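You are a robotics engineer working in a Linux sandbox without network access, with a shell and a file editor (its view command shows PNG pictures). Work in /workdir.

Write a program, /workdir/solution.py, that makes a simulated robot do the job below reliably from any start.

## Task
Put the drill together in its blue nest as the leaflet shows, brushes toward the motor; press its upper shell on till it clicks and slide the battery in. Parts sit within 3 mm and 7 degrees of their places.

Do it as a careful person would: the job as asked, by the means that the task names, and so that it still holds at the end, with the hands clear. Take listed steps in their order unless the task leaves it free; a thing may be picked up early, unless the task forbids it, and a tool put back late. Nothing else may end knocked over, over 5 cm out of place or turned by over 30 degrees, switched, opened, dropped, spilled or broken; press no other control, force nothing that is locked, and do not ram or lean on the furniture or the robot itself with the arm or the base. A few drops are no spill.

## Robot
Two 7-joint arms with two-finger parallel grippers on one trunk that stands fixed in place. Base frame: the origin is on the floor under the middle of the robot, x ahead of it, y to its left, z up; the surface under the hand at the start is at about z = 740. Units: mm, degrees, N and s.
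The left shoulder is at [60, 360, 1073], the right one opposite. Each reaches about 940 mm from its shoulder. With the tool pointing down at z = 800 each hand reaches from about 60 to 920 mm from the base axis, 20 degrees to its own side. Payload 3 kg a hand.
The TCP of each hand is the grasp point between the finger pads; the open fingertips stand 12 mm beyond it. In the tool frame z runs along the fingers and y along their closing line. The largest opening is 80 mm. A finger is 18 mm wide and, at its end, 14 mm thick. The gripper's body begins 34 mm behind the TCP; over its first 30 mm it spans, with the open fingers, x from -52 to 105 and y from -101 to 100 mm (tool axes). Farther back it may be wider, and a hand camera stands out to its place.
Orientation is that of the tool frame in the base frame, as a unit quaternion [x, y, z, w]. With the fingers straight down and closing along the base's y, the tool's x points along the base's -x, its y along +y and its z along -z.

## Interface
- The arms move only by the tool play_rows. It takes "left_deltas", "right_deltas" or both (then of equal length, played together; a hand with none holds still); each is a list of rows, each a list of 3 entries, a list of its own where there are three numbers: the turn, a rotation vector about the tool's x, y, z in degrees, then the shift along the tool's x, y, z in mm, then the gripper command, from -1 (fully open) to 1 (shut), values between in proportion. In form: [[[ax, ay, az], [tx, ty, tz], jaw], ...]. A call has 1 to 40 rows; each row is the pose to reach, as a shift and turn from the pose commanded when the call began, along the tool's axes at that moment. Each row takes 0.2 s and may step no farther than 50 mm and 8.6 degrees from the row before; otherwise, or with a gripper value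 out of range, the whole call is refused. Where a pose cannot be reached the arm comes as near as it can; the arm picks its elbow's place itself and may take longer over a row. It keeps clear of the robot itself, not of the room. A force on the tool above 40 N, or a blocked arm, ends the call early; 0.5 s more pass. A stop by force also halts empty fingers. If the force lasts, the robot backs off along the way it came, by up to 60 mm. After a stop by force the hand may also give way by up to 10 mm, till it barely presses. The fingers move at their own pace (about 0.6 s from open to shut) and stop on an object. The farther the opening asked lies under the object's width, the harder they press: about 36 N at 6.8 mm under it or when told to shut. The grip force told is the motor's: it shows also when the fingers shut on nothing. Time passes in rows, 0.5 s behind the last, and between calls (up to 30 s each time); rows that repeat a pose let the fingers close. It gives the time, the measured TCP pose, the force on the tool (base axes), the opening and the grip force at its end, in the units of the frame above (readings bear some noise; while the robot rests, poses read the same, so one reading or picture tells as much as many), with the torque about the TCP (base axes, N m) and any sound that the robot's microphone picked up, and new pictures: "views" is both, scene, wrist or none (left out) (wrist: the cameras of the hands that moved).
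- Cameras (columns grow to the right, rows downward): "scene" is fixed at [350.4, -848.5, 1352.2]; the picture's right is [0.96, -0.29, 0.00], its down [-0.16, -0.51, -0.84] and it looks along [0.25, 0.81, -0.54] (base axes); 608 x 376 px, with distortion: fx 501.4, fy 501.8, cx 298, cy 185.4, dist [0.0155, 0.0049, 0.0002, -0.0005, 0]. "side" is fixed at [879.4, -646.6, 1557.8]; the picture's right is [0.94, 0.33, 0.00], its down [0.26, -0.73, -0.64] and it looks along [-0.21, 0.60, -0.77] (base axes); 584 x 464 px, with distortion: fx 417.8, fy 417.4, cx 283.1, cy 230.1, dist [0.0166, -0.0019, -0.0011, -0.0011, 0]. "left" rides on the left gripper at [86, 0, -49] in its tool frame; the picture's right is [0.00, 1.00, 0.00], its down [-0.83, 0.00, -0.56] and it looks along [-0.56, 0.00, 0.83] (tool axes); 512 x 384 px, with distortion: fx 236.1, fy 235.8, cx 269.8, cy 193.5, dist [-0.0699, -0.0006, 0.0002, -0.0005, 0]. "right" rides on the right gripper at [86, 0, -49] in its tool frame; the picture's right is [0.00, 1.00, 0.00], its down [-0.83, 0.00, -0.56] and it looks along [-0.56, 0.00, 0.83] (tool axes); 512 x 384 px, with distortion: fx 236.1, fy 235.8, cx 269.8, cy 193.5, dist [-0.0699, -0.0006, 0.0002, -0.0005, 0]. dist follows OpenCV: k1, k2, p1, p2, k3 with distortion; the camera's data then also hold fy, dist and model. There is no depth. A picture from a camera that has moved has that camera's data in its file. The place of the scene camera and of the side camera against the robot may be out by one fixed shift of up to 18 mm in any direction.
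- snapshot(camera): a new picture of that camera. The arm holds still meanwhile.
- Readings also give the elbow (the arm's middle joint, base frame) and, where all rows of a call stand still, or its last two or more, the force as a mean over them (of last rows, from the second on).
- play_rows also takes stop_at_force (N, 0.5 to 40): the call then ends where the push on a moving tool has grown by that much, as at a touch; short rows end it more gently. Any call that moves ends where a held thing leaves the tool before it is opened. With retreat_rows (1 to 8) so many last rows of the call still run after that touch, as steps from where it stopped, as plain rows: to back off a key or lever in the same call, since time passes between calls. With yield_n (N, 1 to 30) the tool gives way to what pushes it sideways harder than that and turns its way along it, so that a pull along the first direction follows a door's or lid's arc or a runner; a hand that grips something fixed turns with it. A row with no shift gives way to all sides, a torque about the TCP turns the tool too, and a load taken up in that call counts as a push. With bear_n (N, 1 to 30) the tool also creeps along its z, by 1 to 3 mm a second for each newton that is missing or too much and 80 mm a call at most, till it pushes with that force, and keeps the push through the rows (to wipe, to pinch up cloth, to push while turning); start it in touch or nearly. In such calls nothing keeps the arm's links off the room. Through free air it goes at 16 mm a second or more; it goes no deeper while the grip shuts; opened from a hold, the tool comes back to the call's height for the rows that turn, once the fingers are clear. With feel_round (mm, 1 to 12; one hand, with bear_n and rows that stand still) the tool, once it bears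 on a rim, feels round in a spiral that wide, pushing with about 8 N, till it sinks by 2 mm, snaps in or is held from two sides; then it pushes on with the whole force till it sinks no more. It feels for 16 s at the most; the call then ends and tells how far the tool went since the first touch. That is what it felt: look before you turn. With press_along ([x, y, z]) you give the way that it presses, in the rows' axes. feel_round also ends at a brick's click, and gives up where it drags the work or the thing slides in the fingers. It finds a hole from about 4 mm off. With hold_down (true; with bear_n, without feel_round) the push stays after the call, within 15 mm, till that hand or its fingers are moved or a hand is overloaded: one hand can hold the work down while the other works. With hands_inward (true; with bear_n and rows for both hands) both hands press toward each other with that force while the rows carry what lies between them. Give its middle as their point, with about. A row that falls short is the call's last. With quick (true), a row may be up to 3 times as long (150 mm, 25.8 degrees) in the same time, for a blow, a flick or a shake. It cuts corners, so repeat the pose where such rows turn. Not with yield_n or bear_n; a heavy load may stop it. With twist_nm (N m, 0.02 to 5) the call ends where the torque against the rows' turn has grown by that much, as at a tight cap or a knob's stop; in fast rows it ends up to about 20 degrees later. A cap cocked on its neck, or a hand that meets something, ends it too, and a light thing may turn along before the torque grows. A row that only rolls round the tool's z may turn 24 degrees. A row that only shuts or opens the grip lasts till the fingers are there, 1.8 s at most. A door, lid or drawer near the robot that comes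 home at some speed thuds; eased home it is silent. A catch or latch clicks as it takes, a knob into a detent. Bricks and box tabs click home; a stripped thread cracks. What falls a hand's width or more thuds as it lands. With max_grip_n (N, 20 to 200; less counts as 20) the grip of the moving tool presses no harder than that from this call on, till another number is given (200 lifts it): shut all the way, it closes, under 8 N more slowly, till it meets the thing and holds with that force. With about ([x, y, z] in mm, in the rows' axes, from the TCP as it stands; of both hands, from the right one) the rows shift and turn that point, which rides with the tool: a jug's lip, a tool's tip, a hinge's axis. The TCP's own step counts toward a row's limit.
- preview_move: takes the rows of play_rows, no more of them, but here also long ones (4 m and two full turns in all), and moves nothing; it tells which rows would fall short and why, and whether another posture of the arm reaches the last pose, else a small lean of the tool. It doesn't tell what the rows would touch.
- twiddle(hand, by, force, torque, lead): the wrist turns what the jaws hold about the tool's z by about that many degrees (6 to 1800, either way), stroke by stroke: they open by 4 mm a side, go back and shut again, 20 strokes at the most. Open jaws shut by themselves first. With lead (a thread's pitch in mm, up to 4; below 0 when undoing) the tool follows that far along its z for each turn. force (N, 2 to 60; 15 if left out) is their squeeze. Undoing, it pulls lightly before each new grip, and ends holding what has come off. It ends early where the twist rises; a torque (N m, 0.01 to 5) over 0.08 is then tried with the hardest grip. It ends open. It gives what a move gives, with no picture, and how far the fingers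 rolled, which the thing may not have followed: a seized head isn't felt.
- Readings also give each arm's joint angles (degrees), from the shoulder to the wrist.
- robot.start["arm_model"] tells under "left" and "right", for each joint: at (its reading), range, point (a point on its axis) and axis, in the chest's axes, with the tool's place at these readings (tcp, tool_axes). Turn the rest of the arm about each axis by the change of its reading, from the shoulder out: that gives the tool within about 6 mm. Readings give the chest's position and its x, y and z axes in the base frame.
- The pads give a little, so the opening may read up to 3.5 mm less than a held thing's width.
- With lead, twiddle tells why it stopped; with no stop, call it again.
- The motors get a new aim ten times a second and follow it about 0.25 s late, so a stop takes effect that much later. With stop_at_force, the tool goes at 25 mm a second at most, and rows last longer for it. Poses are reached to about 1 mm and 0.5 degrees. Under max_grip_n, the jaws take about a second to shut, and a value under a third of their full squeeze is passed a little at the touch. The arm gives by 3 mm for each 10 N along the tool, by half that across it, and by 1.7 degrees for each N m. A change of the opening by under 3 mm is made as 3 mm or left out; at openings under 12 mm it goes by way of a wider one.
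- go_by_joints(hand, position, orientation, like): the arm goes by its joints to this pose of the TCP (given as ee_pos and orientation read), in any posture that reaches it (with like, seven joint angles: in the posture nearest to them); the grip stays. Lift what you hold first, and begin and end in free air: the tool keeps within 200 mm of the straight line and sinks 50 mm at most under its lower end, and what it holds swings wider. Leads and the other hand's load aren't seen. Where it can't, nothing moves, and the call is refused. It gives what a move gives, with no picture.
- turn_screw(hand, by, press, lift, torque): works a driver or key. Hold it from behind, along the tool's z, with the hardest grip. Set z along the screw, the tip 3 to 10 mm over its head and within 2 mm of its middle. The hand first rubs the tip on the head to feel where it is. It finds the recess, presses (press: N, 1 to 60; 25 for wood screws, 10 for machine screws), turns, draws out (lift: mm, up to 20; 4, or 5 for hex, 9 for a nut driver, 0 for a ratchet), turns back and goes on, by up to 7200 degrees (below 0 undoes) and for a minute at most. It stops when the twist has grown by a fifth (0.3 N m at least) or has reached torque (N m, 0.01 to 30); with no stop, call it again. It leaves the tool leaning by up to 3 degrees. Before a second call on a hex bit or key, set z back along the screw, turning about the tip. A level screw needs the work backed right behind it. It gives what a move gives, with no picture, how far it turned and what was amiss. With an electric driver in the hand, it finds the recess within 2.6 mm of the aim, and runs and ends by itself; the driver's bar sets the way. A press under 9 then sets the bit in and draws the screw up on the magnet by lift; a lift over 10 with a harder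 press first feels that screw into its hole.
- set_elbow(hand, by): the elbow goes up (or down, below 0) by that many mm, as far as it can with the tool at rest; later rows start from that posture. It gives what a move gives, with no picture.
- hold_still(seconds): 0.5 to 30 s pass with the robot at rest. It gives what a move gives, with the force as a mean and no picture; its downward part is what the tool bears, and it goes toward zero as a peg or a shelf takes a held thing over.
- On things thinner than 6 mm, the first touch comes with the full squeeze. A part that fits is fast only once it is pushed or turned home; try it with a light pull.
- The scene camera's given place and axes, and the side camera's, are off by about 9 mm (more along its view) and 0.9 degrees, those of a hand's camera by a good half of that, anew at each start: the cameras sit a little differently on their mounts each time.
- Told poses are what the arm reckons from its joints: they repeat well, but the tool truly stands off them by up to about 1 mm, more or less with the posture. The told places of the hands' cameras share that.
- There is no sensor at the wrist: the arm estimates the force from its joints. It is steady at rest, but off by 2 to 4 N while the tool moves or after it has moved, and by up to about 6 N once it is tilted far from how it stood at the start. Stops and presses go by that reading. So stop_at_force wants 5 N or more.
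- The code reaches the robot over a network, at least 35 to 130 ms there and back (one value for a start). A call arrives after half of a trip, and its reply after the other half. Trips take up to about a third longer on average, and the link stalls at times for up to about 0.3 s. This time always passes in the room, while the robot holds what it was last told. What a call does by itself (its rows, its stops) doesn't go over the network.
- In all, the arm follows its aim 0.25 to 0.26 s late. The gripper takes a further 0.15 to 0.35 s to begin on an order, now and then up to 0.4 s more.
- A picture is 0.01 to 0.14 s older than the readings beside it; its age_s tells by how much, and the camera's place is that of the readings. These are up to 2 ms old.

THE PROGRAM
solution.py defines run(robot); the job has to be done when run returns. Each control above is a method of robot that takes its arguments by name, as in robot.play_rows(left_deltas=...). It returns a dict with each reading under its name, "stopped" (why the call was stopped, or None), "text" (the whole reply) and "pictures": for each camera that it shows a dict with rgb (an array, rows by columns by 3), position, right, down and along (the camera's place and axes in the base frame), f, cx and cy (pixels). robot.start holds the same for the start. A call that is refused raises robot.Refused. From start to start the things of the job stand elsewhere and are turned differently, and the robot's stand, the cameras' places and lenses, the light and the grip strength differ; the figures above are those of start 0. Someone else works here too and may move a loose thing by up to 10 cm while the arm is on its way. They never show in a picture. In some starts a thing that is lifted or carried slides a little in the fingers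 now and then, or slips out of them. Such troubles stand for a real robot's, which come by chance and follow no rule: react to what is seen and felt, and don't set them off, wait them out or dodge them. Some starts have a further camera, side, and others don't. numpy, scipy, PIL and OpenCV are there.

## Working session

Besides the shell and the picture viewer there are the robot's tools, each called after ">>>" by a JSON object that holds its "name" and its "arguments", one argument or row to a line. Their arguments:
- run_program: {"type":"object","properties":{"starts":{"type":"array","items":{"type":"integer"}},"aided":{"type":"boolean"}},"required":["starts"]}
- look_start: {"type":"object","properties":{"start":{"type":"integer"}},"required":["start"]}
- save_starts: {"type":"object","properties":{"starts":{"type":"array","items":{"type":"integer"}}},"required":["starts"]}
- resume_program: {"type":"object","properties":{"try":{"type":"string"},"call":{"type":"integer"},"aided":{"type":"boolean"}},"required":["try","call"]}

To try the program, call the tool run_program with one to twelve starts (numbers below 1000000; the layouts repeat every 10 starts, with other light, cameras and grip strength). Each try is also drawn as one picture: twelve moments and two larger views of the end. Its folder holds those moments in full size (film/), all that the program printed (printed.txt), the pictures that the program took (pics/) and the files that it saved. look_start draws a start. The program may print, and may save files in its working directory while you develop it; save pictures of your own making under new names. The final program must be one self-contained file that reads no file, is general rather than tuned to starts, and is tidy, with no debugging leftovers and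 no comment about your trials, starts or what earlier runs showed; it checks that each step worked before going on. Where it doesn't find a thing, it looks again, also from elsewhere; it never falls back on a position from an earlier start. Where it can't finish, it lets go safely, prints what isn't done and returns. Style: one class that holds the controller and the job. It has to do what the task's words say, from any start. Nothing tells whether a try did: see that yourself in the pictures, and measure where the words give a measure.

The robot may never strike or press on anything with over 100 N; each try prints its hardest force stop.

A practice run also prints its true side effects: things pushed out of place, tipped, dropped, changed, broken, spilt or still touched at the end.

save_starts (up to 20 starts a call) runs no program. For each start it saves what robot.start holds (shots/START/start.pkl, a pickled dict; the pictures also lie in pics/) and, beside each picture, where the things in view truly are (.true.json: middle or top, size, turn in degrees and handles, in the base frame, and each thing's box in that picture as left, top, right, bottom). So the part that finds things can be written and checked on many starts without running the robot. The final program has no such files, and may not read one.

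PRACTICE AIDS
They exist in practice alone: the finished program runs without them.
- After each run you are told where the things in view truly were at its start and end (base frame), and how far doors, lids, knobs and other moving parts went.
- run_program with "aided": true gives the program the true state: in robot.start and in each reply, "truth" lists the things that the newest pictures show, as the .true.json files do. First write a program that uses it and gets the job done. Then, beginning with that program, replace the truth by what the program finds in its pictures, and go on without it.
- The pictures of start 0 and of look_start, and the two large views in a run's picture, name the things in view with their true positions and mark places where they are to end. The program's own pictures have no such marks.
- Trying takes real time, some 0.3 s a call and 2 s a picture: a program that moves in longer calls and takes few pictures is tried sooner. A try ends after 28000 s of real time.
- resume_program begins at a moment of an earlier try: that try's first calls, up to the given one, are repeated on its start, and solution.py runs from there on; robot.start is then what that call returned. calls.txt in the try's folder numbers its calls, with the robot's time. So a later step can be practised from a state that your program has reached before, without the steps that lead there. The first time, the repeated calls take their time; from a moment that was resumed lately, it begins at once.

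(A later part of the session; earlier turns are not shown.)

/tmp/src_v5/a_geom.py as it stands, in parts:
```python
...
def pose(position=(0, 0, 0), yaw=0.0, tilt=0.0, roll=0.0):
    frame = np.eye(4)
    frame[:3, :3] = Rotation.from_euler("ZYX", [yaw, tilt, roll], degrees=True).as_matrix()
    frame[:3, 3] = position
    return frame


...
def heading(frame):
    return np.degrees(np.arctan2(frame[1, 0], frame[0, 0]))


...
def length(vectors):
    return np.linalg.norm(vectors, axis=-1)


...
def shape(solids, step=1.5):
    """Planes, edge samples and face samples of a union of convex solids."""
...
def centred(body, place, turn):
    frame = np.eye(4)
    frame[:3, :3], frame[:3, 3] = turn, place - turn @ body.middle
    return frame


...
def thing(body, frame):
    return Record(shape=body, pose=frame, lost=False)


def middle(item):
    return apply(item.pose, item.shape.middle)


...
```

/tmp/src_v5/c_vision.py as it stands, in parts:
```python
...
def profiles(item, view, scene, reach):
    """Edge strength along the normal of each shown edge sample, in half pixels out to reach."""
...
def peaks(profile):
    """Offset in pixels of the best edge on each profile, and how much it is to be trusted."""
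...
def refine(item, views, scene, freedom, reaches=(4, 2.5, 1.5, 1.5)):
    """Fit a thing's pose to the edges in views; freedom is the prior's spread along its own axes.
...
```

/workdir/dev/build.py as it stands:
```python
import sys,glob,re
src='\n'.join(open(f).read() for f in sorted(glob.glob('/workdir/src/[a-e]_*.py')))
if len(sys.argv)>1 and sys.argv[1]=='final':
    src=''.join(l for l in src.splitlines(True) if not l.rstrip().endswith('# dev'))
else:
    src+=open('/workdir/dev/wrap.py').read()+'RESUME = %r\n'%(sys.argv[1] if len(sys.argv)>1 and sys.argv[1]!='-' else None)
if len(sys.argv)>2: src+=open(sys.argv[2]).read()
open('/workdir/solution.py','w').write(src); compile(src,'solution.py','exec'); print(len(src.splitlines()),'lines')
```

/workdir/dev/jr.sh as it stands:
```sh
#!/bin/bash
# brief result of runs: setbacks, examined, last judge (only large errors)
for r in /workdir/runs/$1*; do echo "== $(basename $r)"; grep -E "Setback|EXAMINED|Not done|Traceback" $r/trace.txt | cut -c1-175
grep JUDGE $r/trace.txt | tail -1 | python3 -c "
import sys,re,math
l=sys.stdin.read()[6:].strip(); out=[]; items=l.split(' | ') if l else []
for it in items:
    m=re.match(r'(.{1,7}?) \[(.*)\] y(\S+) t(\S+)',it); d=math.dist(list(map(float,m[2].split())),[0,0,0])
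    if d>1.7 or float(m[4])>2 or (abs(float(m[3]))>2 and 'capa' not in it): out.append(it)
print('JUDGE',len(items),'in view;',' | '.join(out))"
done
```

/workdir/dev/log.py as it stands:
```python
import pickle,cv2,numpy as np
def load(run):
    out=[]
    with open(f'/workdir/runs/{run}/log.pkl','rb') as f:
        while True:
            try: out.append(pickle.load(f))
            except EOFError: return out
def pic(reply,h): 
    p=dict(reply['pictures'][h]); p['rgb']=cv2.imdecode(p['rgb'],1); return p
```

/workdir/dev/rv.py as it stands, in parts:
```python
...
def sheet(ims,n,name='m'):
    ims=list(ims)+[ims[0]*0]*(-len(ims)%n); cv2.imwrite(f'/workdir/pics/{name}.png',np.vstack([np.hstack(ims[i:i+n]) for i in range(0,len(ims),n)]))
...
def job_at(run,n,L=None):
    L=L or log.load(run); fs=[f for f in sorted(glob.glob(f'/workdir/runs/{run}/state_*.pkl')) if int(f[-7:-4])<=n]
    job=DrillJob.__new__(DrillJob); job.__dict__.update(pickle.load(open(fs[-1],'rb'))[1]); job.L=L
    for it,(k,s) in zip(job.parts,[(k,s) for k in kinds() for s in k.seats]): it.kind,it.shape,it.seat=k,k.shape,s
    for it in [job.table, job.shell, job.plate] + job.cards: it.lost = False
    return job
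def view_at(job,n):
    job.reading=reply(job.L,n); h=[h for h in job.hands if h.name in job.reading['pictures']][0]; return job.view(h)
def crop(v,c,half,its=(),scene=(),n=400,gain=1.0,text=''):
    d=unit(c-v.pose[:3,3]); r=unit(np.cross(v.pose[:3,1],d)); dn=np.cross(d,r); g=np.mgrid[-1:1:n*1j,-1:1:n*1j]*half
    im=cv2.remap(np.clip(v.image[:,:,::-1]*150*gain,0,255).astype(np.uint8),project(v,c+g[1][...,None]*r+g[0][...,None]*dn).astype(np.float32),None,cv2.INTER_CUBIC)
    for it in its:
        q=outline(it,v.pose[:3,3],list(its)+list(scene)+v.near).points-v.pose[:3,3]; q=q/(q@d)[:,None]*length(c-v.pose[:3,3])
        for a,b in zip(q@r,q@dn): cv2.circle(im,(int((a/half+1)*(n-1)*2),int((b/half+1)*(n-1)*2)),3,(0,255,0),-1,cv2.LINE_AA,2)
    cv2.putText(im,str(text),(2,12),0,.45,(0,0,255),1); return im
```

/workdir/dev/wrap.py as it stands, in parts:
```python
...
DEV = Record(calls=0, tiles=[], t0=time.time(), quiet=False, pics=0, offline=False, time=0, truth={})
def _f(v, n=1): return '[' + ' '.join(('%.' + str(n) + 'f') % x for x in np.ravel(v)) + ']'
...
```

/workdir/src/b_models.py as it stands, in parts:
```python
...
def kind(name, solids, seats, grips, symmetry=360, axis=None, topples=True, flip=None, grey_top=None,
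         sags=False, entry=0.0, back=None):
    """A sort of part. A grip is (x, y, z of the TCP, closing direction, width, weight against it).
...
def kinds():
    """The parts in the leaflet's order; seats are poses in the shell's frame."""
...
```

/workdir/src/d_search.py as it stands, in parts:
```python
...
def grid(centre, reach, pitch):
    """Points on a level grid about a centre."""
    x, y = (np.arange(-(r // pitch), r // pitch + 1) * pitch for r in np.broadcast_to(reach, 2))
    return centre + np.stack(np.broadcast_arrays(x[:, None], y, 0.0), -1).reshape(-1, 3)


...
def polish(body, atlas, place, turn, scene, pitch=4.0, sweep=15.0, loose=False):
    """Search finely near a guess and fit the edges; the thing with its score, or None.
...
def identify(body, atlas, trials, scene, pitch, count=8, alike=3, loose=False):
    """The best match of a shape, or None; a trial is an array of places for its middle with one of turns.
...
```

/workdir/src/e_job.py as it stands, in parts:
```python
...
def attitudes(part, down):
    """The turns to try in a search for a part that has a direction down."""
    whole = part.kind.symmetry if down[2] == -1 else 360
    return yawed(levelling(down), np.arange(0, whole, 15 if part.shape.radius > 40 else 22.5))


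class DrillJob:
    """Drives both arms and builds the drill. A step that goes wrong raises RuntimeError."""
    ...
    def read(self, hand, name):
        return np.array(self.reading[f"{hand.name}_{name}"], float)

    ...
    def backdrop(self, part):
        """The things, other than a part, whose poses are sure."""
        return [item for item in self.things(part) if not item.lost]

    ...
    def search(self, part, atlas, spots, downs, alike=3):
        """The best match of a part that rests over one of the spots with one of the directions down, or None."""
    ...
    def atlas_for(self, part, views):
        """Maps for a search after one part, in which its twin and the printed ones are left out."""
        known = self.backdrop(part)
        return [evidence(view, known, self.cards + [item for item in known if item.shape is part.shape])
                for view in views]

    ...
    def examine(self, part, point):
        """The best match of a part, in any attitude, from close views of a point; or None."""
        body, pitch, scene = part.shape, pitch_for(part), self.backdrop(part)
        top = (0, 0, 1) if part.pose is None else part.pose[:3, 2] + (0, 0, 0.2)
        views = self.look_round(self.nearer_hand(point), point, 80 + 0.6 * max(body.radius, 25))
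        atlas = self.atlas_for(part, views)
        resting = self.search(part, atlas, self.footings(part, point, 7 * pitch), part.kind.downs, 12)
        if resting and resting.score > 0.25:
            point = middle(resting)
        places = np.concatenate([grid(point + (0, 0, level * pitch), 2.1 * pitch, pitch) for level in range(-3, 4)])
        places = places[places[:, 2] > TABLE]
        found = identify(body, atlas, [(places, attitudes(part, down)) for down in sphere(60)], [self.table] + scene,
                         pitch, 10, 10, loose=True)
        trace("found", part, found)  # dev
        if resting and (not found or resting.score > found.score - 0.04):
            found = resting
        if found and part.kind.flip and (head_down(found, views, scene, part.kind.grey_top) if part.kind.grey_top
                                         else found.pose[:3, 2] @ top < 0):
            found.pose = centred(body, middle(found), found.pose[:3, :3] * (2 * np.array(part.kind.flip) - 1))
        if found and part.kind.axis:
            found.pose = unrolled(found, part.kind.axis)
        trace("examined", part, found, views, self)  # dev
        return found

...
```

>>> {"name": "run_program", "arguments": {
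  "starts": [40,41,42,43,44,45],
  "aided": true
}}

```text
start 40: the program ran to its end; ended at 1028 s after 444 calls; force stops 0; side effects: none; picture: runs/031_start40/film.png
truly, at the start (base frame, mm): gear unit with chuck middle [822.0, 246.0, 760.0], turned -173.0 degrees; drill motor middle [768.0, 60.0, 758.0], turned -46.0 degrees; brass brush holder middle [658.0, 156.0, 752.0], turned 26.0 degrees; brass brush holder middle [881.0, 162.0, 752.0], turned 150.0 degrees; dust filter middle [786.0, -42.0, 753.0], turned 67.0 degrees; red speed slide middle [469.0, 2.0, 751.0], turned -161.0 degrees; white work light middle [567.0, 199.0, 751.0], turned 72.0 degrees; yellow reversing lever middle [499.0, 133.0, 751.0], turned 116.0 degrees; belt clip middle [710.0, 128.0, 751.0], turned -167.0 degrees; trigger switch middle [501.0, 246.0, 756.0], turned 122.0 degrees; blue capacitor middle [615.0, 105.0, 755.0], turned -46.0 degrees; green control board middle [781.0, -105.0, 756.0], turned 65.0 degrees; grey terminal block middle [629.0, -236.0, 755.0], turned 25.0 degrees; drill battery middle [404.0, -141.0, 764.0], turned -146.0 degrees; upper drill shell middle [702.0, -358.0, 752.0], turned -6.0 degrees; lower drill shell middle [637.0, -84.0, 758.0], turned -90.0 degrees
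truly, at the end (base frame, mm): gear unit with chuck middle [698.0, -7.0, 770.0], turned -89.0 degrees; drill motor middle [699.0, -103.0, 770.0], turned -90.0 degrees; brass brush holder middle [685.0, -123.0, 770.0], turned -90.0 degrees; brass brush holder middle [714.0, -123.0, 770.0], turned 90.0 degrees; dust filter middle [700.0, -144.0, 770.0], turned 91.0 degrees; red speed slide middle [727.0, -41.0, 770.0], turned -89.0 degrees; white work light middle [672.0, -31.0, 770.0], turned 90.0 degrees; yellow reversing lever middle [658.0, -66.0, 769.0], turned 10.0 degrees; belt clip middle [580.0, -134.0, 770.0], turned -170.0 degrees; trigger switch middle [640.0, -85.0, 770.0], turned -80.0 degrees; blue capacitor middle [619.0, -101.0, 769.0], turned -119.0 degrees; green control board middle [604.0, -103.0, 770.0], turned -80.0 degrees; grey terminal block middle [592.0, -106.0, 769.0], turned 101.0 degrees; drill battery middle [549.0, -114.0, 770.0], turned -79.0 degrees; upper drill shell middle [637.0, -83.0, 782.0], turned -89.0 degrees
Setback: the brush holder stands otherwise than it seemed.
Setback: the belt clip slipped out of the fingers.
The drill is together.
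cpu 292 real 1002 robot 1028 calls 444

start 41: the program ran to its end; ended at 886 s after 404 calls; force stops 0; side effects: none; picture: runs/031_start41/film.png
truly, at the start (base frame, mm): gear unit with chuck middle [812.0, 172.0, 760.0], turned 37.0 degrees; drill motor middle [854.0, -46.0, 758.0], turned -84.0 degrees; brass brush holder middle [658.0, 97.0, 752.0], turned 88.0 degrees; brass brush holder middle [714.0, 54.0, 752.0], turned 149.0 degrees; dust filter middle [419.0, 7.0, 753.0], turned 9.0 degrees; red speed slide middle [522.0, 23.0, 751.0], turned -19.0 degrees; white work light middle [833.0, -127.0, 751.0], turned 156.0 degrees; yellow reversing lever middle [423.0, -46.0, 751.0], turned 20.0 degrees; belt clip middle [458.0, -222.0, 751.0], turned -54.0 degrees; trigger switch middle [615.0, 121.0, 756.0], turned -88.0 degrees; blue capacitor middle [724.0, 109.0, 755.0], turned 88.0 degrees; green control board middle [833.0, 87.0, 756.0], turned 57.0 degrees; grey terminal block middle [767.0, 79.0, 755.0], turned 39.0 degrees; drill battery middle [558.0, -303.0, 764.0], turned 57.0 degrees; upper drill shell middle [762.0, -393.0, 752.0], turned 96.0 degrees; lower drill shell middle [687.0, -134.0, 758.0], turned -90.0 degrees
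truly, at the end (base frame, mm): gear unit with chuck middle [749.0, -58.0, 770.0], turned -90.0 degrees; drill motor middle [750.0, -155.0, 770.0], turned -90.0 degrees; brass brush holder middle [735.0, -175.0, 770.0], turned -90.0 degrees; brass brush holder middle [764.0, -175.0, 770.0], turned 90.0 degrees; dust filter middle [750.0, -196.0, 770.0], turned -90.0 degrees; red speed slide middle [777.0, -93.0, 770.0], turned -91.0 degrees; white work light middle [722.0, -83.0, 770.0], turned 90.0 degrees; yellow reversing lever middle [708.0, -117.0, 769.0], turned 10.0 degrees; belt clip middle [631.0, -185.0, 770.0], turned -170.0 degrees; trigger switch middle [690.0, -136.0, 770.0], turned -80.0 degrees; blue capacitor middle [669.0, -152.0, 769.0], turned 15.0 degrees; green control board middle [654.0, -155.0, 770.0], turned -80.0 degrees; grey terminal block middle [642.0, -157.0, 769.0], turned -80.0 degrees; drill battery middle [598.0, -165.0, 770.0], turned -80.0 degrees; upper drill shell middle [688.0, -134.0, 782.0], turned -90.0 degrees
The drill is together.
cpu 235 real 901 robot 886 calls 404

start 42: the program ran to its end; ended at 924 s after 419 calls; force stops 0; side effects: none; picture: runs/031_start42/film.png
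truly, at the start (base frame, mm): gear unit with chuck middle [565.0, 191.0, 760.0], turned 149.0 degrees; drill motor middle [480.0, -23.0, 758.0], turned 17.0 degrees; brass brush holder middle [638.0, 280.0, 752.0], turned -54.0 degrees; brass brush holder middle [718.0, 105.0, 752.0], turned 50.0 degrees; dust filter middle [777.0, 169.0, 753.0], turned 45.0 degrees; red speed slide middle [806.0, -93.0, 751.0], turned -48.0 degrees; white work light middle [780.0, -1.0, 751.0], turned -107.0 degrees; yellow reversing lever middle [680.0, 212.0, 751.0], turned -156.0 degrees; belt clip middle [556.0, 100.0, 751.0], turned -138.0 degrees; trigger switch middle [446.0, 122.0, 756.0], turned 61.0 degrees; blue capacitor middle [765.0, 219.0, 755.0], turned 126.0 degrees; green control board middle [491.0, -86.0, 756.0], turned 148.0 degrees; grey terminal block middle [705.0, -197.0, 755.0], turned 171.0 degrees; drill battery middle [474.0, -305.0, 764.0], turned 10.0 degrees; upper drill shell middle [683.0, -328.0, 752.0], turned 8.0 degrees; lower drill shell middle [637.0, -84.0, 758.0], turned -90.0 degrees
truly, at the end (base frame, mm): gear unit with chuck middle [700.0, -7.0, 770.0], turned -90.0 degrees; drill motor middle [700.0, -105.0, 770.0], turned -90.0 degrees; brass brush holder middle [685.0, -124.0, 770.0], turned -89.0 degrees; brass brush holder middle [714.0, -125.0, 770.0], turned 90.0 degrees; dust filter middle [700.0, -145.0, 770.0], turned 90.0 degrees; red speed slide middle [728.0, -42.0, 770.0], turned -90.0 degrees; white work light middle [673.0, -33.0, 770.0], turned 90.0 degrees; yellow reversing lever middle [658.0, -66.0, 769.0], turned 10.0 degrees; belt clip middle [581.0, -134.0, 770.0], turned -170.0 degrees; trigger switch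 middle [640.0, -85.0, 770.0], turned -80.0 degrees; blue capacitor middle [619.0, -101.0, 769.0], turned -107.0 degrees; green control board middle [604.0, -104.0, 770.0], turned 100.0 degrees; grey terminal block middle [592.0, -106.0, 769.0], turned 100.0 degrees; drill battery middle [549.0, -113.0, 770.0], turned -80.0 degrees; upper drill shell middle [638.0, -83.0, 782.0], turned -90.0 degrees
The drill is together.
cpu 240 real 920 robot 924 calls 419

start 43: the program ran to its end; ended at 919 s after 406 calls; force stops 0; side effects: none; picture: runs/031_start43/film.png
truly, at the start (base frame, mm): gear unit with chuck middle [793.0, 241.0, 760.0], turned -132.0 degrees; drill motor middle [785.0, -132.0, 758.0], turned 15.0 degrees; brass brush holder middle [480.0, 196.0, 752.0], turned 159.0 degrees; brass brush holder middle [652.0, 131.0, 752.0], turned 172.0 degrees; dust filter middle [438.0, 167.0, 753.0], turned -87.0 degrees; red speed slide middle [545.0, 139.0, 751.0], turned 122.0 degrees; white work light middle [771.0, 48.0, 751.0], turned 94.0 degrees; yellow reversing lever middle [695.0, 78.0, 751.0], turned 140.0 degrees; belt clip middle [544.0, 214.0, 751.0], turned 51.0 degrees; trigger switch middle [480.0, -241.0, 756.0], turned 100.0 degrees; blue capacitor middle [589.0, 151.0, 755.0], turned 108.0 degrees; green control board middle [582.0, -313.0, 756.0], turned -62.0 degrees; grey terminal block middle [804.0, 56.0, 755.0], turned 131.0 degrees; drill battery middle [480.0, 38.0, 764.0], turned -100.0 degrees; upper drill shell middle [739.0, -327.0, 752.0], turned -8.0 degrees; lower drill shell middle [637.0, -84.0, 758.0], turned -90.0 degrees
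truly, at the end (base frame, mm): gear unit with chuck middle [700.0, -8.0, 770.0], turned -90.0 degrees; drill motor middle [700.0, -105.0, 770.0], turned -90.0 degrees; brass brush holder middle [685.0, -124.0, 770.0], turned -91.0 degrees; brass brush holder middle [714.0, -124.0, 770.0], turned 89.0 degrees; red speed slide middle [728.0, -43.0, 770.0], turned -90.0 degrees; white work light middle [673.0, -32.0, 770.0], turned 89.0 degrees; yellow reversing lever middle [658.0, -67.0, 769.0], turned 10.0 degrees; belt clip middle [580.0, -134.0, 770.0], turned -170.0 degrees; trigger switch middle [640.0, -85.0, 770.0], turned -80.0 degrees; blue capacitor middle [619.0, -101.0, 769.0], turned 26.0 degrees; green control board middle [604.0, -104.0, 770.0], turned -80.0 degrees; grey terminal block middle [592.0, -106.0, 769.0], turned 100.0 degrees; drill battery middle [549.0, -113.0, 770.0], turned -81.0 degrees; upper drill shell middle [638.0, -83.0, 782.0], turned -91.0 degrees
Setback: the brush holder stands otherwise than it seemed.
Setback: the battery slipped out of the fingers.
The drill is together.
cpu 271 real 952 robot 919 calls 406

start 44: the program ran to its end; ended at 1170 s after 477 calls; force stops 0; side effects: none; picture: runs/031_start44/film.png
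truly, at the start (base frame, mm): gear unit with chuck middle [778.0, 174.0, 760.0], turned -89.0 degrees; drill motor middle [765.0, 14.0, 758.0], turned 86.0 degrees; brass brush holder middle [555.0, 17.0, 752.0], turned 4.0 degrees; brass brush holder middle [440.0, 90.0, 752.0], turned 134.0 degrees; dust filter middle [626.0, 126.0, 753.0], turned 6.0 degrees; red speed slide middle [790.0, -82.0, 751.0], turned 178.0 degrees; white work light middle [576.0, 63.0, 751.0], turned -180.0 degrees; yellow reversing lever middle [624.0, 56.0, 751.0], turned -1.0 degrees; belt clip middle [685.0, 196.0, 751.0], turned 74.0 degrees; trigger switch middle [572.0, 193.0, 756.0], turned 85.0 degrees; blue capacitor middle [733.0, 115.0, 755.0], turned 112.0 degrees; green control board middle [852.0, -379.0, 756.0], turned 35.0 degrees; grey terminal block middle [487.0, -370.0, 755.0], turned -63.0 degrees; drill battery middle [469.0, -120.0, 764.0], turned 79.0 degrees; upper drill shell middle [661.0, -374.0, 752.0], turned -109.0 degrees; lower drill shell middle [637.0, -134.0, 758.0], turned -90.0 degrees
truly, at the end (base frame, mm): gear unit with chuck middle [699.0, -58.0, 770.0], turned -90.0 degrees; drill motor middle [699.0, -156.0, 770.0], turned -90.0 degrees; brass brush holder middle [713.0, -176.0, 770.0], turned 89.0 degrees; brass brush holder middle [685.0, -176.0, 770.0], turned -90.0 degrees; dust filter middle [699.0, -197.0, 770.0], turned -90.0 degrees; red speed slide middle [727.0, -94.0, 770.0], turned -90.0 degrees; white work light middle [672.0, -84.0, 770.0], turned 89.0 degrees; yellow reversing lever middle [658.0, -118.0, 769.0], turned 10.0 degrees; belt clip middle [580.0, -185.0, 770.0], turned -170.0 degrees; trigger switch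 middle [640.0, -137.0, 770.0], turned -80.0 degrees; blue capacitor middle [618.0, -153.0, 769.0], turned -148.0 degrees; green control board middle [603.0, -155.0, 770.0], turned -80.0 degrees; grey terminal block middle [591.0, -157.0, 769.0], turned 100.0 degrees; drill battery middle [548.0, -164.0, 770.0], turned -80.0 degrees; upper drill shell middle [637.0, -134.0, 782.0], turned -90.0 degrees
Setback: the work light is not where it was.
Setback: the motor slipped out of the fingers.
Setback: the capacitor is not where it was.
The drill is together.
cpu 338 real 1079 robot 1170 calls 477

start 45: the program ran to its end; ended at 867 s after 386 calls; force stops 0; side effects: none; picture: runs/031_start45/film.png
truly, at the start (base frame, mm): gear unit with chuck middle [720.0, 275.0, 760.0], turned -168.0 degrees; drill motor middle [760.0, 34.0, 758.0], turned -89.0 degrees; brass brush holder middle [707.0, 179.0, 752.0], turned -102.0 degrees; brass brush holder middle [701.0, 98.0, 752.0], turned -178.0 degrees; dust filter middle [571.0, 213.0, 753.0], turned -161.0 degrees; red speed slide middle [544.0, -202.0, 751.0], turned 93.0 degrees; white work light middle [898.0, 254.0, 751.0], turned 55.0 degrees; yellow reversing lever middle [399.0, 13.0, 751.0], turned 134.0 degrees; belt clip middle [655.0, 147.0, 751.0], turned 70.0 degrees; trigger switch middle [577.0, 84.0, 756.0], turned 96.0 degrees; blue capacitor middle [801.0, -68.0, 755.0], turned 169.0 degrees; green control board middle [784.0, 144.0, 756.0], turned -60.0 degrees; grey terminal block middle [757.0, -164.0, 755.0], turned -157.0 degrees; drill battery middle [390.0, -173.0, 764.0], turned 147.0 degrees; upper drill shell middle [633.0, -373.0, 752.0], turned 0.0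 degrees; lower drill shell middle [637.0, -84.0, 758.0], turned -90.0 degrees
truly, at the end (base frame, mm): gear unit with chuck middle [700.0, -8.0, 770.0], turned -90.0 degrees; drill motor middle [699.0, -106.0, 770.0], turned -90.0 degrees; brass brush holder middle [685.0, -126.0, 770.0], turned -90.0 degrees; brass brush holder middle [714.0, -125.0, 770.0], turned 90.0 degrees; dust filter middle [700.0, -147.0, 770.0], turned -90.0 degrees; red speed slide middle [728.0, -44.0, 770.0], turned -90.0 degrees; white work light middle [672.0, -33.0, 770.0], turned 90.0 degrees; yellow reversing lever middle [658.0, -67.0, 769.0], turned 10.0 degrees; belt clip middle [581.0, -135.0, 770.0], turned -171.0 degrees; trigger switch middle [640.0, -86.0, 770.0], turned -81.0 degrees; blue capacitor middle [619.0, -102.0, 769.0], turned -23.0 degrees; green control board middle [604.0, -105.0, 770.0], turned 100.0 degrees; grey terminal block middle [591.0, -107.0, 769.0], turned -81.0 degrees; drill battery middle [549.0, -114.0, 770.0], turned -80.0 degrees; upper drill shell middle [638.0, -84.0, 782.0], turned -91.0 degrees
The drill is together.
cpu 235 real 892 robot 867 calls 386
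```

```bash
cd /workdir; dev/jr.sh 031
```

```text
== 031_start40
Setback: the brush holder stands otherwise than it seemed.
Setback: the belt clip slipped out of the fingers.
#213 EXAMINED belt clip [669 82 751] up [-0.00 -0.00 1.00] yaw -167 score 0.26 truth [([669.0, 83.0, 751.0], -167.0, 0)] cpu 226
#225 EXAMINED belt clip [669 82 751] up [-0.00 -0.00 1.00] yaw -167 score 0.36 truth [([669.0, 83.0, 751.0], -167.0, 0)] cpu 251
JUDGE 15 in view; reversi [-0.8 0.7 -0.9] y-0 t5
== 031_start41
JUDGE 15 in view; reversi [-1.0 -0.5 -0.9] y0 t6
== 031_start42
JUDGE 15 in view; reversi [-1.0 -0.5 -0.9] y0 t4
== 031_start43
Setback: the brush holder stands otherwise than it seemed.
Setback: the battery slipped out of the fingers.
#360 EXAMINED battery [462 37 764] up [-0.00 0.00 1.00] yaw -86 score 0.73 truth [([463.0, 38.0, 764.0], -87.0, 0)] cpu 265
JUDGE 14 in view; reversi [-0.0 -0.5 -0.9] y0 t5 | belt cl [0.8 -0.5 0.1] y0 t3
== 031_start44
Setback: the work light is not where it was.
#140 EXAMINED work light [667 86 751] up [0.00 -0.00 1.00] yaw -177 score 0.38 truth [([667.0, 87.0, 751.0], -176.0, 0)] cpu 209
Setback: the motor slipped out of the fingers.
#230 EXAMINED motor [729 111 759] up [0.00 -0.00 1.00] yaw 124 score 0.49 truth [([729.0, 112.0, 758.0], 124.0, 108)] cpu 262
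Setback: the capacitor is not where it was.
#345 EXAMINED capacitor [751 134 747] up [1.00 -0.01 0.01] yaw -52 score 0.89 truth [([751.0, 135.0, 747.0], 173.0, 90)] cpu 300
#366 EXAMINED capacitor [485 -123 802] up [0.00 0.00 1.00] yaw -176 score 0.57 truth [([485.0, -123.0, 803.0], 162.0, 0)] cpu 319
JUDGE 15 in view; motor [0.5 0.2 0.0] y0 t94 | reversi [-0.1 0.4 -0.9] y0 t5 | belt cl [0.9 0.6 0.1] y0 t5
== 031_start45
JUDGE 15 in view; reversi [-1.1 -0.5 -0.9] y0 t6
```

```bash
cd /workdir && export OMP_NUM_THREADS=1 OPENBLAS_NUM_THREADS=1 && grep JUDGE runs/031_start43/trace.txt | grep -o "dust fi[^|]*"; cat > /tmp/v.py <<'E'
exec(open('/workdir/dev/rv.py').read())
ims=[]
for run,ns,c in (('026_start20',(355,373,386,409),None),):
    L=log.load(run); P=[e[0] for e in L if e[3].get('pictures')]
    for n in ns:
        job=job_at(run,n,L)
        t=[t for e in L if e[0]<=n for t in e[3].get('truth') or [] if 'trigger' in t['name']][-1]
        for k in [p for p in P if p<=n][-3:]: ims.append(crop(view_at(job,k),np.array(t['centre']),38,n=320,gain=2,text='%d tilt %d'%(k,t['tilt'])))
sheet(ims,4)
E
python3 /tmp/v.py; grep -n "def block" -A16 src/a_geom.py
```

```text
dust fi [0.1 0.2 0.0] y-1 t0 
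82:def block(material, x, y, z, bevel=0.0, foot=0.0, corner=0.0):
83-    """A box with bevelled top and foot edges; with a corner radius they are rounded instead."""
84-    (x0, x1), (y0, y1), (z0, z1) = sorted(span(x)), sorted(span(y)), z
85-    arc = np.linspace(0, np.pi / 2, 5 if corner else 2)
86-    levels = [(z + way * size * (1 - np.sin(a)), size * (1 - np.cos(a)))
87-              for z, way, size in ((z0, 1, foot), (z1, -1, bevel)) for a in (arc if size else arc[:1])]
88-    points = []
89-    for (height, inset), (cx, sx), (cy, sy) in product(levels, ((x0, -1), (x1, 1)), ((y0, -1), (y1, 1))):
90-        radius = max(corner - inset, 0)
91-        for a in arc if corner else arc[:1]:
92-            points.append([cx - sx * (inset + radius - radius * np.cos(a)),
93-                           cy - sy * (inset + radius - radius * np.sin(a)), height])
94-    return material, np.array(points, float)
95-
96-
97-def drum(material, frame, *profile):
98-    """A body turned about the x axis of the frame, from (x, radius) pairs."""
```

View /workdir/pics/m.png

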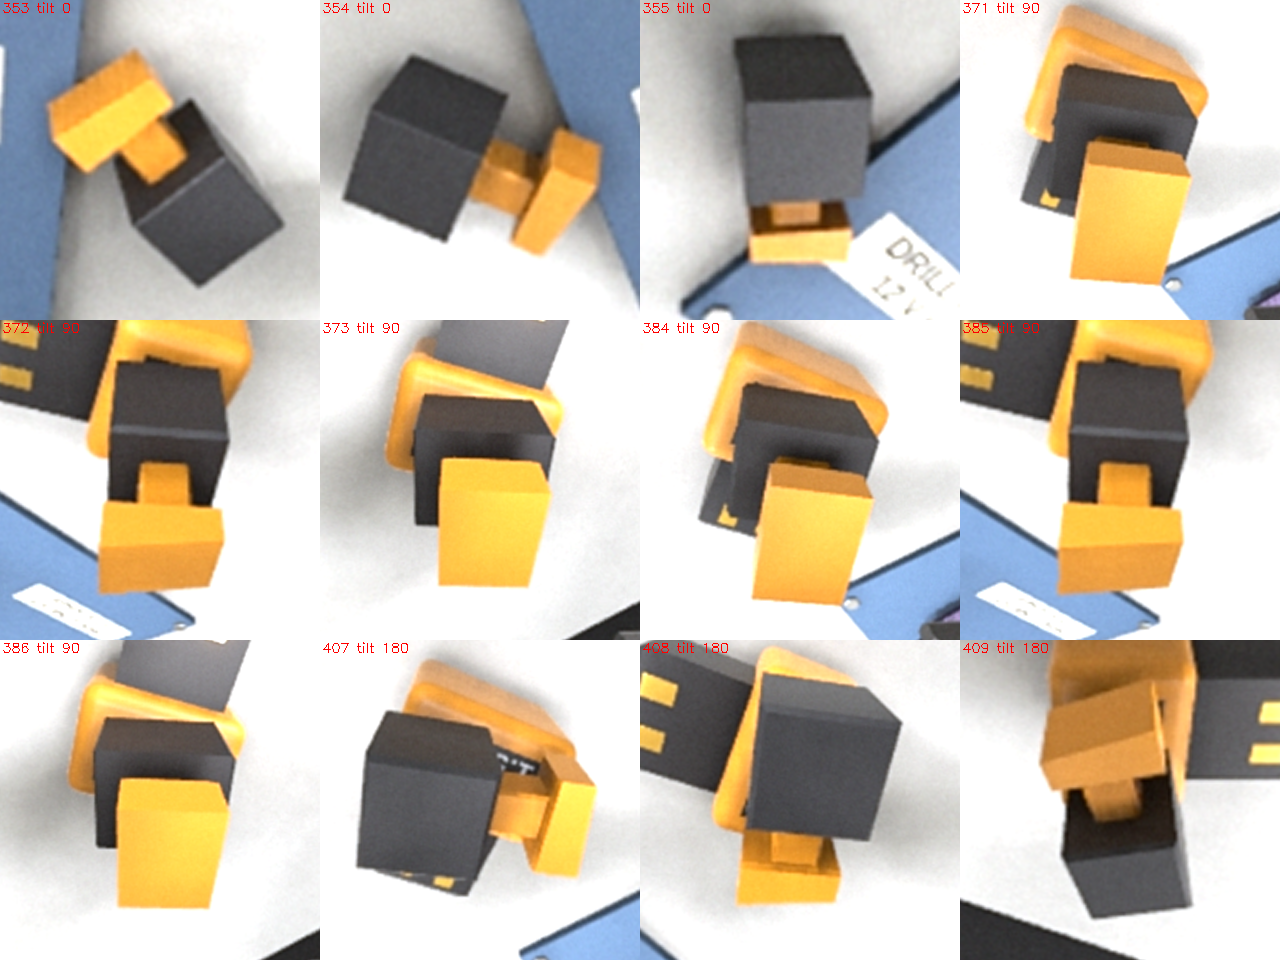

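```bash
cd /workdir && export OMP_NUM_THREADS=1 OPENBLAS_NUM_THREADS=1 && cat > dev/t32.py <<'E'
# collect view sets of the trigger with its true pose
exec(open('/workdir/dev/rv.py').read())
import re
trace=lambda *a:None
out=[]
for f in sorted(glob.glob('/workdir/runs/0*/trace.txt')):
    run=f.split('/')[-2]
    if int(run[:3])<26 or run.startswith(('027','026_start28')): continue
    txt=open(f).read(); L=log.load(run); P=[e[0] for e in L if e[3].get('pictures')]
    sets=[(int(m[1]),'exam',[p for p in P if p<=int(m[1])][-3:]) for m in re.finditer(r'#(\d+) EXAMINED trigger',txt)]
    m=re.search(r'#(\d+) PLAN trigger',txt); sets.append((int(m[1]),'pick',[p for p in P if p>int(m[1])][:3]))
    for n,tag,ns in sets:
        job=job_at(run,n,L); part=job.parts[-3]; views=[view_at(job,k) for k in ns]
        t=[t for e in L if e[0]<=ns[-1] for t in e[3].get('truth') or [] if 'trigger' in t['name']][-1]
        scene=[job.table]+job.backdrop(part); atlas=job.atlas_for(part,views); c=np.array(t['centre'])
        if t['tilt']==90:
            it=identify(part.shape,atlas,[(grid(c,4,4),attitudes(part,d)) for d in part.kind.downs[1:5]],scene,4,6,6)
        else: it=polish(part.shape,atlas,c,pose(yaw=t['yaw'],roll=t['tilt'])[:3,:3],scene,1,3)
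        out.append((run,n,tag,t,it.pose,views,[Record(shape=s.shape,pose=s.pose) for s in scene if s is job.table or length(middle(s)-c)<s.shape.radius+80]))
        print(run,n,tag,t['tilt'],t['yaw'],'%.2f %.2f'%(it.score,it.support),it.pose[:3,2],heading(it.pose),flush=True)
for o in out:
    for s in o[-1]: s.shape.templates.clear()
pickle.dump(out,open('/tmp/trig.pkl','wb'))
E
python3 dev/t32.py | tail -40
```

```text
026_start20 355 exam 0 47.0 0.64 0.61 [0. 0. 1.] 46.86241003612108
026_start20 373 exam 90 122.0 0.38 0.38 [-0.68 -0.73 -0.  ] 54.80388229324772
026_start20 386 exam 90 122.0 0.42 0.40 [-0.68 -0.73 -0.  ] 81.25083262536073
026_start20 409 exam 180 -133.0 0.37 0.47 [-0. -0. -1.] -132.98327899388576
026_start20 345 pick 0 122.0 0.70 0.63 [-0.  0.  1.] 122.34518298547457
026_start21 327 pick 0 -88.0 0.70 0.53 [-0. -0.  1.] -87.87837199395874
026_start22 332 pick 0 61.0 0.64 0.63 [0. 0. 1.] 61.30314613273537
026_start23 299 pick 0 100.0 0.70 0.66 [-0.  0.  1.] 100.31109136614677
026_start24 309 pick 0 85.0 0.61 0.63 [ 0. -0.  1.] 85.54803924687658
029_start30 295 pick 0 122.0 0.72 0.66 [-0.  0.  1.] 122.57863588349375
029_start31 314 pick 0 -88.0 0.71 0.55 [-0.  0.  1.] -87.58534695777149
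029_start32 316 pick 3 61.0 0.53 0.50 [ 0.04 -0.03  1.  ] 61.51241911814023
029_start33 302 pick 0 100.0 0.73 0.67 [-0.  0.  1.] 100.40512938812762
030_start34 373 pick 0 85.0 0.66 0.50 [-0.  0.  1.] 85.51564287782706
030_start35 373 pick 2 96.0 0.64 0.53 [0.03 0.   1.  ] 95.70982071620212
030_start36 376 pick 7 -144.0 0.48 0.40 [-0.07  0.1   0.99] -144.68600280142587
030_start37 334 pick 0 165.0 0.56 0.62 [-0. -0.  1.] 164.91664370261643
030_start38 305 exam 0 30.0 0.66 0.61 [0. 0. 1.] 30.239880793353908
030_start38 295 pick 0 33.0 0.69 0.60 [-0. -0.  1.] 32.97842280127735
030_start39 539 pick 0 -50.0 0.67 0.57 [0. 0. 1.] -49.67055761852894
031_start40 349 pick 7 122.0 0.50 0.33 [0.09 0.08 0.99] 123.53723154479242
031_start41 315 pick 4 -88.0 0.60 0.37 [-0.07 -0.    1.  ] -86.61614974777609
031_start42 324 pick 0 61.0 0.71 0.62 [-0. -0.  1.] 61.54827700764452
031_start43 304 pick 0 100.0 0.71 0.54 [-0.  0.  1.] 99.99934488144346
031_start44 384 pick 0 85.0 0.66 0.67 [0. 0. 1.] 85.39297334176621
031_start45 291 pick 0 96.0 0.69 0.69 [ 0. -0.  1.] 95.65252723634603
```

```bash
cd /workdir && export OMP_NUM_THREADS=1 OPENBLAS_NUM_THREADS=1 && cat > /tmp/v.py <<'E'
exec(open('/workdir/dev/rv.py').read())
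D=pickle.load(open('/tmp/trig.pkl','rb')); body=kinds()[-3].shape
def sharp(item,views,scene):
    P=[p for p in (profiles(item,v,[item]+scene+v.near,1.5) for v in views) if p]
    off,tr=np.concatenate([peaks(p) for p in P],axis=1); whole=sum(np.minimum(p.size,3).sum()/3 for p in P)
    return tr@np.exp(-0.5*(off/0.4)**2)/whole
for run,n,tag,t,T,views,scene in D:
    if tag=='pick': views=views[:2]; 
    res=[]
    for flip in (0,1):
        it=thing(body,T); it.pose=centred(body,middle(it),T[:3,:3]*([1,-1,-1] if flip else 1))
        s=refine(it,views,scene,(2,2,2,6,6,6))[0]; res.append((s,sharp(it,views,scene)))
    print(run,n,tag,t['tilt'],'support %.2f %.2f'%(res[0][0],res[1][0]),'sharp %.2f %.2f'%(res[0][1],res[1][1]),'' if res[0][1]>res[1][1] else 'X')
E
python3 /tmp/v.py
```

```text
026_start20 355 exam 0 support 0.61 0.61 sharp 0.49 0.48 
026_start20 373 exam 90 support 0.39 0.42 sharp 0.29 0.29 
026_start20 386 exam 90 support 0.44 0.42 sharp 0.31 0.29 
026_start20 409 exam 180 support 0.47 0.46 sharp 0.31 0.32 X
026_start20 345 pick 0 support 0.62 0.60 sharp 0.49 0.44 
026_start21 327 pick 0 support 0.53 0.49 sharp 0.41 0.39 
026_start22 332 pick 0 support 0.64 0.64 sharp 0.48 0.48 
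026_start23 299 pick 0 support 0.66 0.66 sharp 0.55 0.54 
026_start24 309 pick 0 support 0.61 0.59 sharp 0.48 0.45 
029_start30 295 pick 0 support 0.67 0.67 sharp 0.54 0.53 
029_start31 314 pick 0 support 0.59 0.57 sharp 0.51 0.46 
029_start32 316 pick 3 support 0.71 0.66 sharp 0.54 0.52 
029_start33 302 pick 0 support 0.67 0.64 sharp 0.48 0.45 
030_start34 373 pick 0 support 0.55 0.55 sharp 0.43 0.42 
030_start35 373 pick 2 support 0.67 0.66 sharp 0.54 0.51 
030_start36 376 pick 7 support 0.63 0.61 sharp 0.51 0.50 
030_start37 334 pick 0 support 0.61 0.62 sharp 0.49 0.50 X
030_start38 305 exam 0 support 0.60 0.60 sharp 0.47 0.47 
030_start38 295 pick 0 support 0.63 0.65 sharp 0.51 0.48 
030_start39 539 pick 0 support 0.57 0.58 sharp 0.48 0.47 
031_start40 349 pick 7 support 0.61 0.58 sharp 0.45 0.46 X
031_start41 315 pick 4 support 0.55 0.52 sharp 0.43 0.41 
031_start42 324 pick 0 support 0.61 0.61 sharp 0.46 0.47 X
031_start43 304 pick 0 support 0.60 0.56 sharp 0.44 0.42 
031_start44 384 pick 0 support 0.67 0.67 sharp 0.55 0.53 
031_start45 291 pick 0 support 0.67 0.69 sharp 0.52 0.53 X
```

```bash
cd /workdir && export OMP_NUM_THREADS=1 OPENBLAS_NUM_THREADS=1 && cat > /tmp/v.py <<'E'
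exec(open('/workdir/dev/rv.py').read())
import re
ims=[]
for run in ('031_start45','031_start42','030_start38','029_start33'):
    L=log.load(run); P=[e[0] for e in L if e[3].get('pictures')]; txt=open(f'runs/{run}/trace.txt').read()
    n=int(re.search(r'#(\d+) PLAN dust',txt)[1]); job=job_at(run,n,L); c=middle(job.parts[2])
    for k in [p for p in P if p>n][:3]: ims.append(crop(view_at(job,k),c,24,n=300,gain=1.0,text='%d'%k))
sheet(ims,4)
E
python3 /tmp/v.py
```

```text
(no output)
```

View /workdir/pics/m.png

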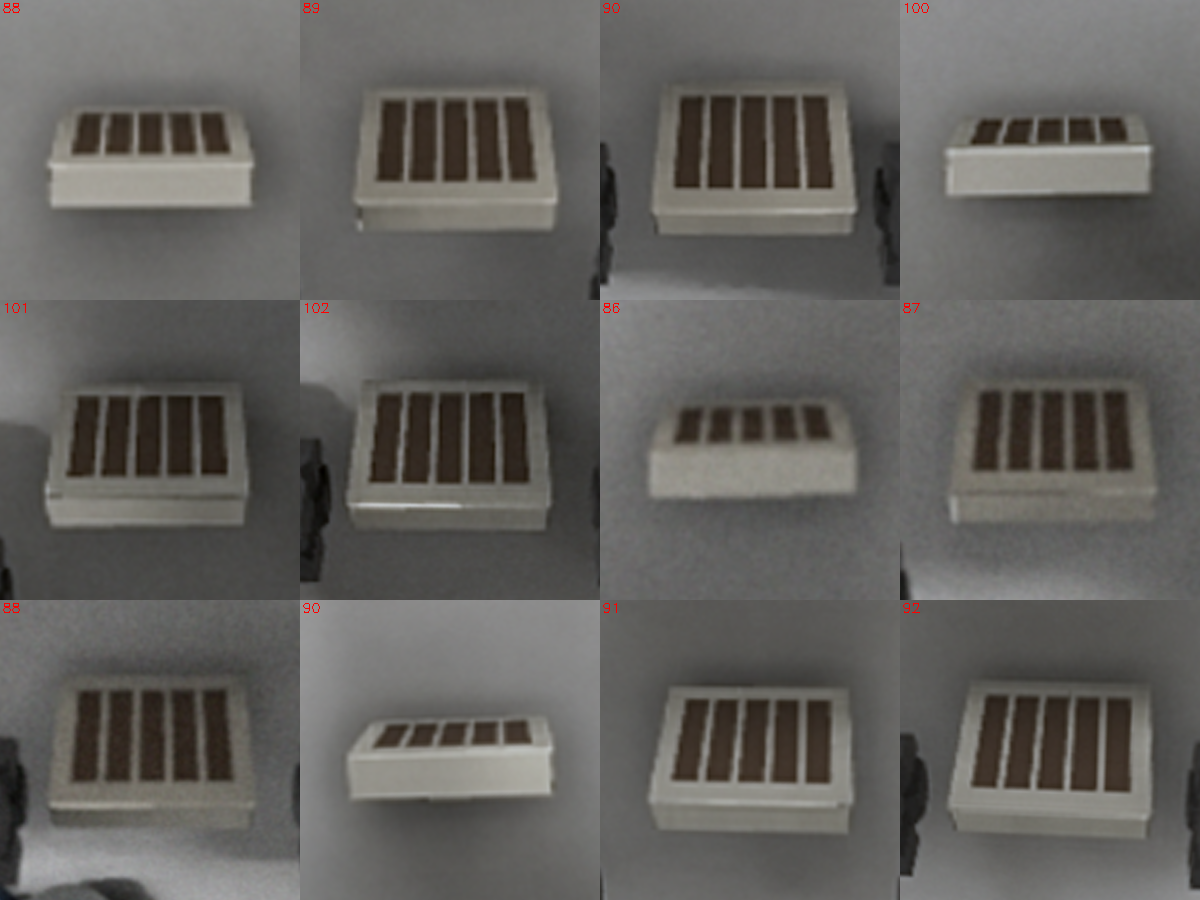

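```bash
cd /workdir && sed -i 's/else found.pose\[:3, 2\] @ top < 0):/else found.pose[:3, 2] @ top < -0.1):/' src/e_job.py && cat > dev/slips.py <<'E'
import glob,re,sys
for f in sorted(glob.glob('/workdir/runs/0*/trace.txt')):
    run=f.split('/')[-2]
    if int(run[:3])<int(sys.argv[1]): continue
    L=open(f).read().split('\n')
    for i,l in enumerate(L):
        if 'slipped' in l:
            j=max(k for k in range(i) if 'PLAN' in L[k]); moves=[x for x in L[j:i] if '  . ' in x]
            held=[x for x in moves if float(re.search(r'gap \S+ (\S+)',x)[1])>15]
            ex=next((x for x in L[i:] if 'EXAMINED' in x),'')
            print(run,l[13:28],'calls held',len(held),'from',re.search(r'\[.*?\]',held[0])[0] if held else '','at',re.search(r'\[.*?\]',moves[-1])[0],'->',re.search(r'\[.*?\] up \[.*?\]',ex)[0] if ex else '')
E
python3 dev/slips.py 22; cat /tmp/exp_drop.py
```

```text
024_start4 belt clip slipp calls held 3 from [687.2 206.6 763.8] at [644.9 -74.3 831.1] -> 
024_start8 gear unit slipp calls held 2 from [810.6 239.4 763.2] at [795.4 200.8 832.1] -> 
024_start9 motor slipped o calls held 3 from [437.7 -68.0 767.7] at [513.7 -57.5 833.3] -> 
def true_of(job, part, near):
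    T = job.robot.snapshot(camera='scene')['truth']
    c = [t for t in T if NAMES.get(t['name']) == part.kind.name] + [t for n, t in DEV.truth.values() if NAMES.get(t['name']) == part.kind.name and n > DEV.calls - 8]
    return min(c, key=lambda t: length(np.array(t['centre'][:2]) - near[:2]), default=None)
def experiment(job):
    rng = np.random.default_rng(int(abs(job.read(job.hands[0], 'ee_pos')).sum() * 10))
    job.survey(); trace('checkpoint', job); cases = []
    for part in [job.parts[i] for i in rng.permutation(15)]:
        try:
            plans = []
            for _ in range(3):
                try:
                    plans = job.direct_plans(part, part.pose)
                    if not plans or not job.in_reach(plans[0]): plans = []; break
                    job.pick(plans[0]); break
                except RuntimeError as e:
                    print('Setback', e); plans = []
                    if part.lost: break
            if not plans: continue
            hand = plans[0].hand; where = rng.choice(['table', 'plate', 'shell', 'shell'] if part.shape.radius < 30 else ['table', 'plate', 'plate'])
            if where == 'table': target = middle(part) + rng.uniform(-60, 60, 3); target[0] = min(target[0], 740)
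            elif where == 'plate': target = apply(job.shell.pose, (rng.uniform(-140, -50), rng.uniform(-180, -50), 0))
            else: target = apply(job.shell.pose, (rng.uniform(-70, 70), rng.uniform(-28, 28), 0)) if rng.random() < .5 else apply(job.shell.pose @ HANDLE, (rng.uniform(-25, 25), rng.uniform(-150, -30), 0))
            a = rng.uniform(0, 6.28); step = rng.choice([12, 20, 35]); way = np.array([np.cos(a), np.sin(a), 0]) * step
            tool = (job.shell.pose @ part.seat @ inverse(part.hold)); tool[:3, 3] = (*target[:2], CRUISE)
            job.travel(hand, pose(-3 * way) @ tool)
            rows = job.rows(hand, [pose(k * way) @ tool for k in (-2, -1, 0, 1)] + [pose(way) @ tool] * 3)
            for r in rows[hand.name + '_deltas'][1:]: r[2] = -1
            job.reading = job.robot.play_rows(views='none', **rows); hand.aim = job.tool(hand); hand.load = None; hand.gap = 80.
            part.pose, part.lost = pose((*target[:2], TABLE)), True
            first = DEV.calls; far = []
            for offset in ((-60, -70), (-60, 70), (70, 70), (70, -70)):
                job.peer(hand, np.r_[target[:2] + offset, TABLE + 160]); far.append(DEV.calls)
            t = true_of(job, part, target)
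            print('DROP', part.kind.name, where, step, _f(target[:2], 0), t and (t['centre'], t['yaw'], t['tilt'], t['foot_top_z']))
            if t:
                c = np.array(t['centre'], float); part.pose = centred(part.shape, c, pose(yaw=t['yaw'])[:3, :3])
                first = DEV.calls; keep, part.pose = part.pose, None
                try: job.look_round(hand, c + rng.uniform(-4, 4, 3), 95 + 25 * (part.shape.radius > 40))
                finally: part.pose = keep
                t = true_of(job, part, c)
                cases.append(dict(index=[p is part for p in job.parts].index(True), target=target, truth=t, far=far, close=(first, DEV.calls), where=where, step=step, poses=[p.pose for p in job.parts], lost=[p.lost for p in job.parts]))
                pickle.dump(cases, open('cases.pkl', 'wb'))
        except (RuntimeError, job.robot.Refused) as e:
            print('Setback', e)
            for h in job.hands:
                if h.load: job.put_back(h, h.load.pose)Traceback (most recent call last):
  File "/workdir/dev/slips.py", line 8, in <module>
    j=max(k for k in range(i) if 'PLAN' in L[k]); moves=[x for x in L[j:i] if '  . ' in x]
ValueError: max() iterable argument is empty
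```

```bash
cd /workdir && python3 dev/slips.py 26
```

```text
026_start20 brush holder sl calls held 3 from [457.6 60.0 765.8] at [469.7 54.6 831.6] -> [457 59 753] up [0.00 -0.00 1.00]
026_start20 gear unit slipp calls held 2 from [829.4 246.2 763.3] at [813.2 181.8 831.7] -> [814 214 761] up [-0.00 0.01 1.00]
026_start20 trigger switch  calls held 3 from [494.6 257.3 777.8] at [596.8 43.9 834.3] -> [572 82 757] up [-0.00 0.00 -1.00]
026_start20 battery slipped calls held 2 from [395.0 -128.5 772.4] at [409.6 -127.0 838.3] -> [387 -123 764] up [0.00 0.00 1.00]
029_start31 brush holder sl calls held 3 from [714.7 54.8 765.7] at [813.6 -120.3 830.1] -> [806 -92 752] up [-0.00 0.00 1.00]
030_start34 brush holder sl calls held 3 from [440.5 91.2 766.3] at [491.4 44.2 832.0] -> [470 61 753] up [-0.00 0.00 -1.00]
030_start34 reversing lever calls held 3 from [623.0 55.6 764.4] at [639.7 -23.7 830.8] -> [633 9 757] up [0.00 0.00 1.00]
030_start34 capacitor slipp calls held 3 from [732.8 116.7 769.7] at [644.5 30.9 834.3] -> [617 28 747] up [1.00 -0.01 0.01]
030_start35 belt clip slipp calls held 3 from [657.6 155.9 763.9] at [608.8 21.3 833.3] -> [619 41 757] up [0.00 0.00 1.00]
030_start38 trigger switch  calls held 3 from [400.2 88.9 778.3] at [436.4 69.2 835.9] -> [396 81 756] up [-0.00 0.00 1.00]
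030_start39 control board s calls held 3 from [719.7 -244.2 770.9] at [654.4 -178.9 834.4] -> [721 -214 754] up [-1.00 0.00 0.00]
030_start39 capacitor slipp calls held 3 from [660.9 -247.8 770.6] at [651.8 -140.8 835.1] -> [639 -168 761] up [0.00 -0.00 1.00]
031_start40 belt clip slipp calls held 3 from [699.2 125.3 764.4] at [636.6 54.0 833.5] -> [669 82 751] up [-0.00 -0.00 1.00]
031_start43 battery slipped calls held 2 from [463.5 38.9 772.6] at [464.0 38.4 839.0] -> [462 37 764] up [-0.00 0.00 1.00]
031_start44 motor slipped o calls held 3 from [764.1 2.6 767.9] at [639.6 37.5 830.8] -> [729 111 759] up [0.00 -0.00 1.00]
```

```bash
cd /workdir && cat > dev/exp_slip.py <<'E'
def experiment(job):
    rng = np.random.default_rng(int(abs(job.read(job.hands[0], 'ee_pos')).sum() * 10))
    pick, play, state = DrillJob.pick, DrillJob.play, Record(armed=False, done=set())
    def my_pick(self, plan):
        pick(self, plan)
        if id(plan.part) not in state.done and plan.final:
            state.done.add(id(plan.part)); state.armed = rng.random() < 0.65
    def my_play(self, hand, tools, look=False, **options):
        if not (state.armed and hand.load): return play(self, hand, tools, look, **options)
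        state.armed = False
        k = int(rng.integers(1, max(2, min(len(tools) - 1, 14))))
        rows = self.rows(hand, tools[:k + 2]); R = rows[hand.name + '_deltas']
        for r in R[k:]: r[2] = max(-1, 1 - (hand.load.width + 9) / 40)
        print('#%d INJECT' % DEV.calls, hand.load.kind.name, 'row', k, _f(tools[k][:3, 3], 0))
        self.robot.play_rows(views='none', **rows); hand.aim = tools[:k + 2][-1]
        play(self, hand, [hand.aim] * 6)
        raise RuntimeError('the injected drop did not happen')
    DrillJob.pick, DrillJob.play = my_pick, my_play
    job.run()
E
python3 dev/build.py - dev/exp_slip.py
```

```text
1928 lines
```

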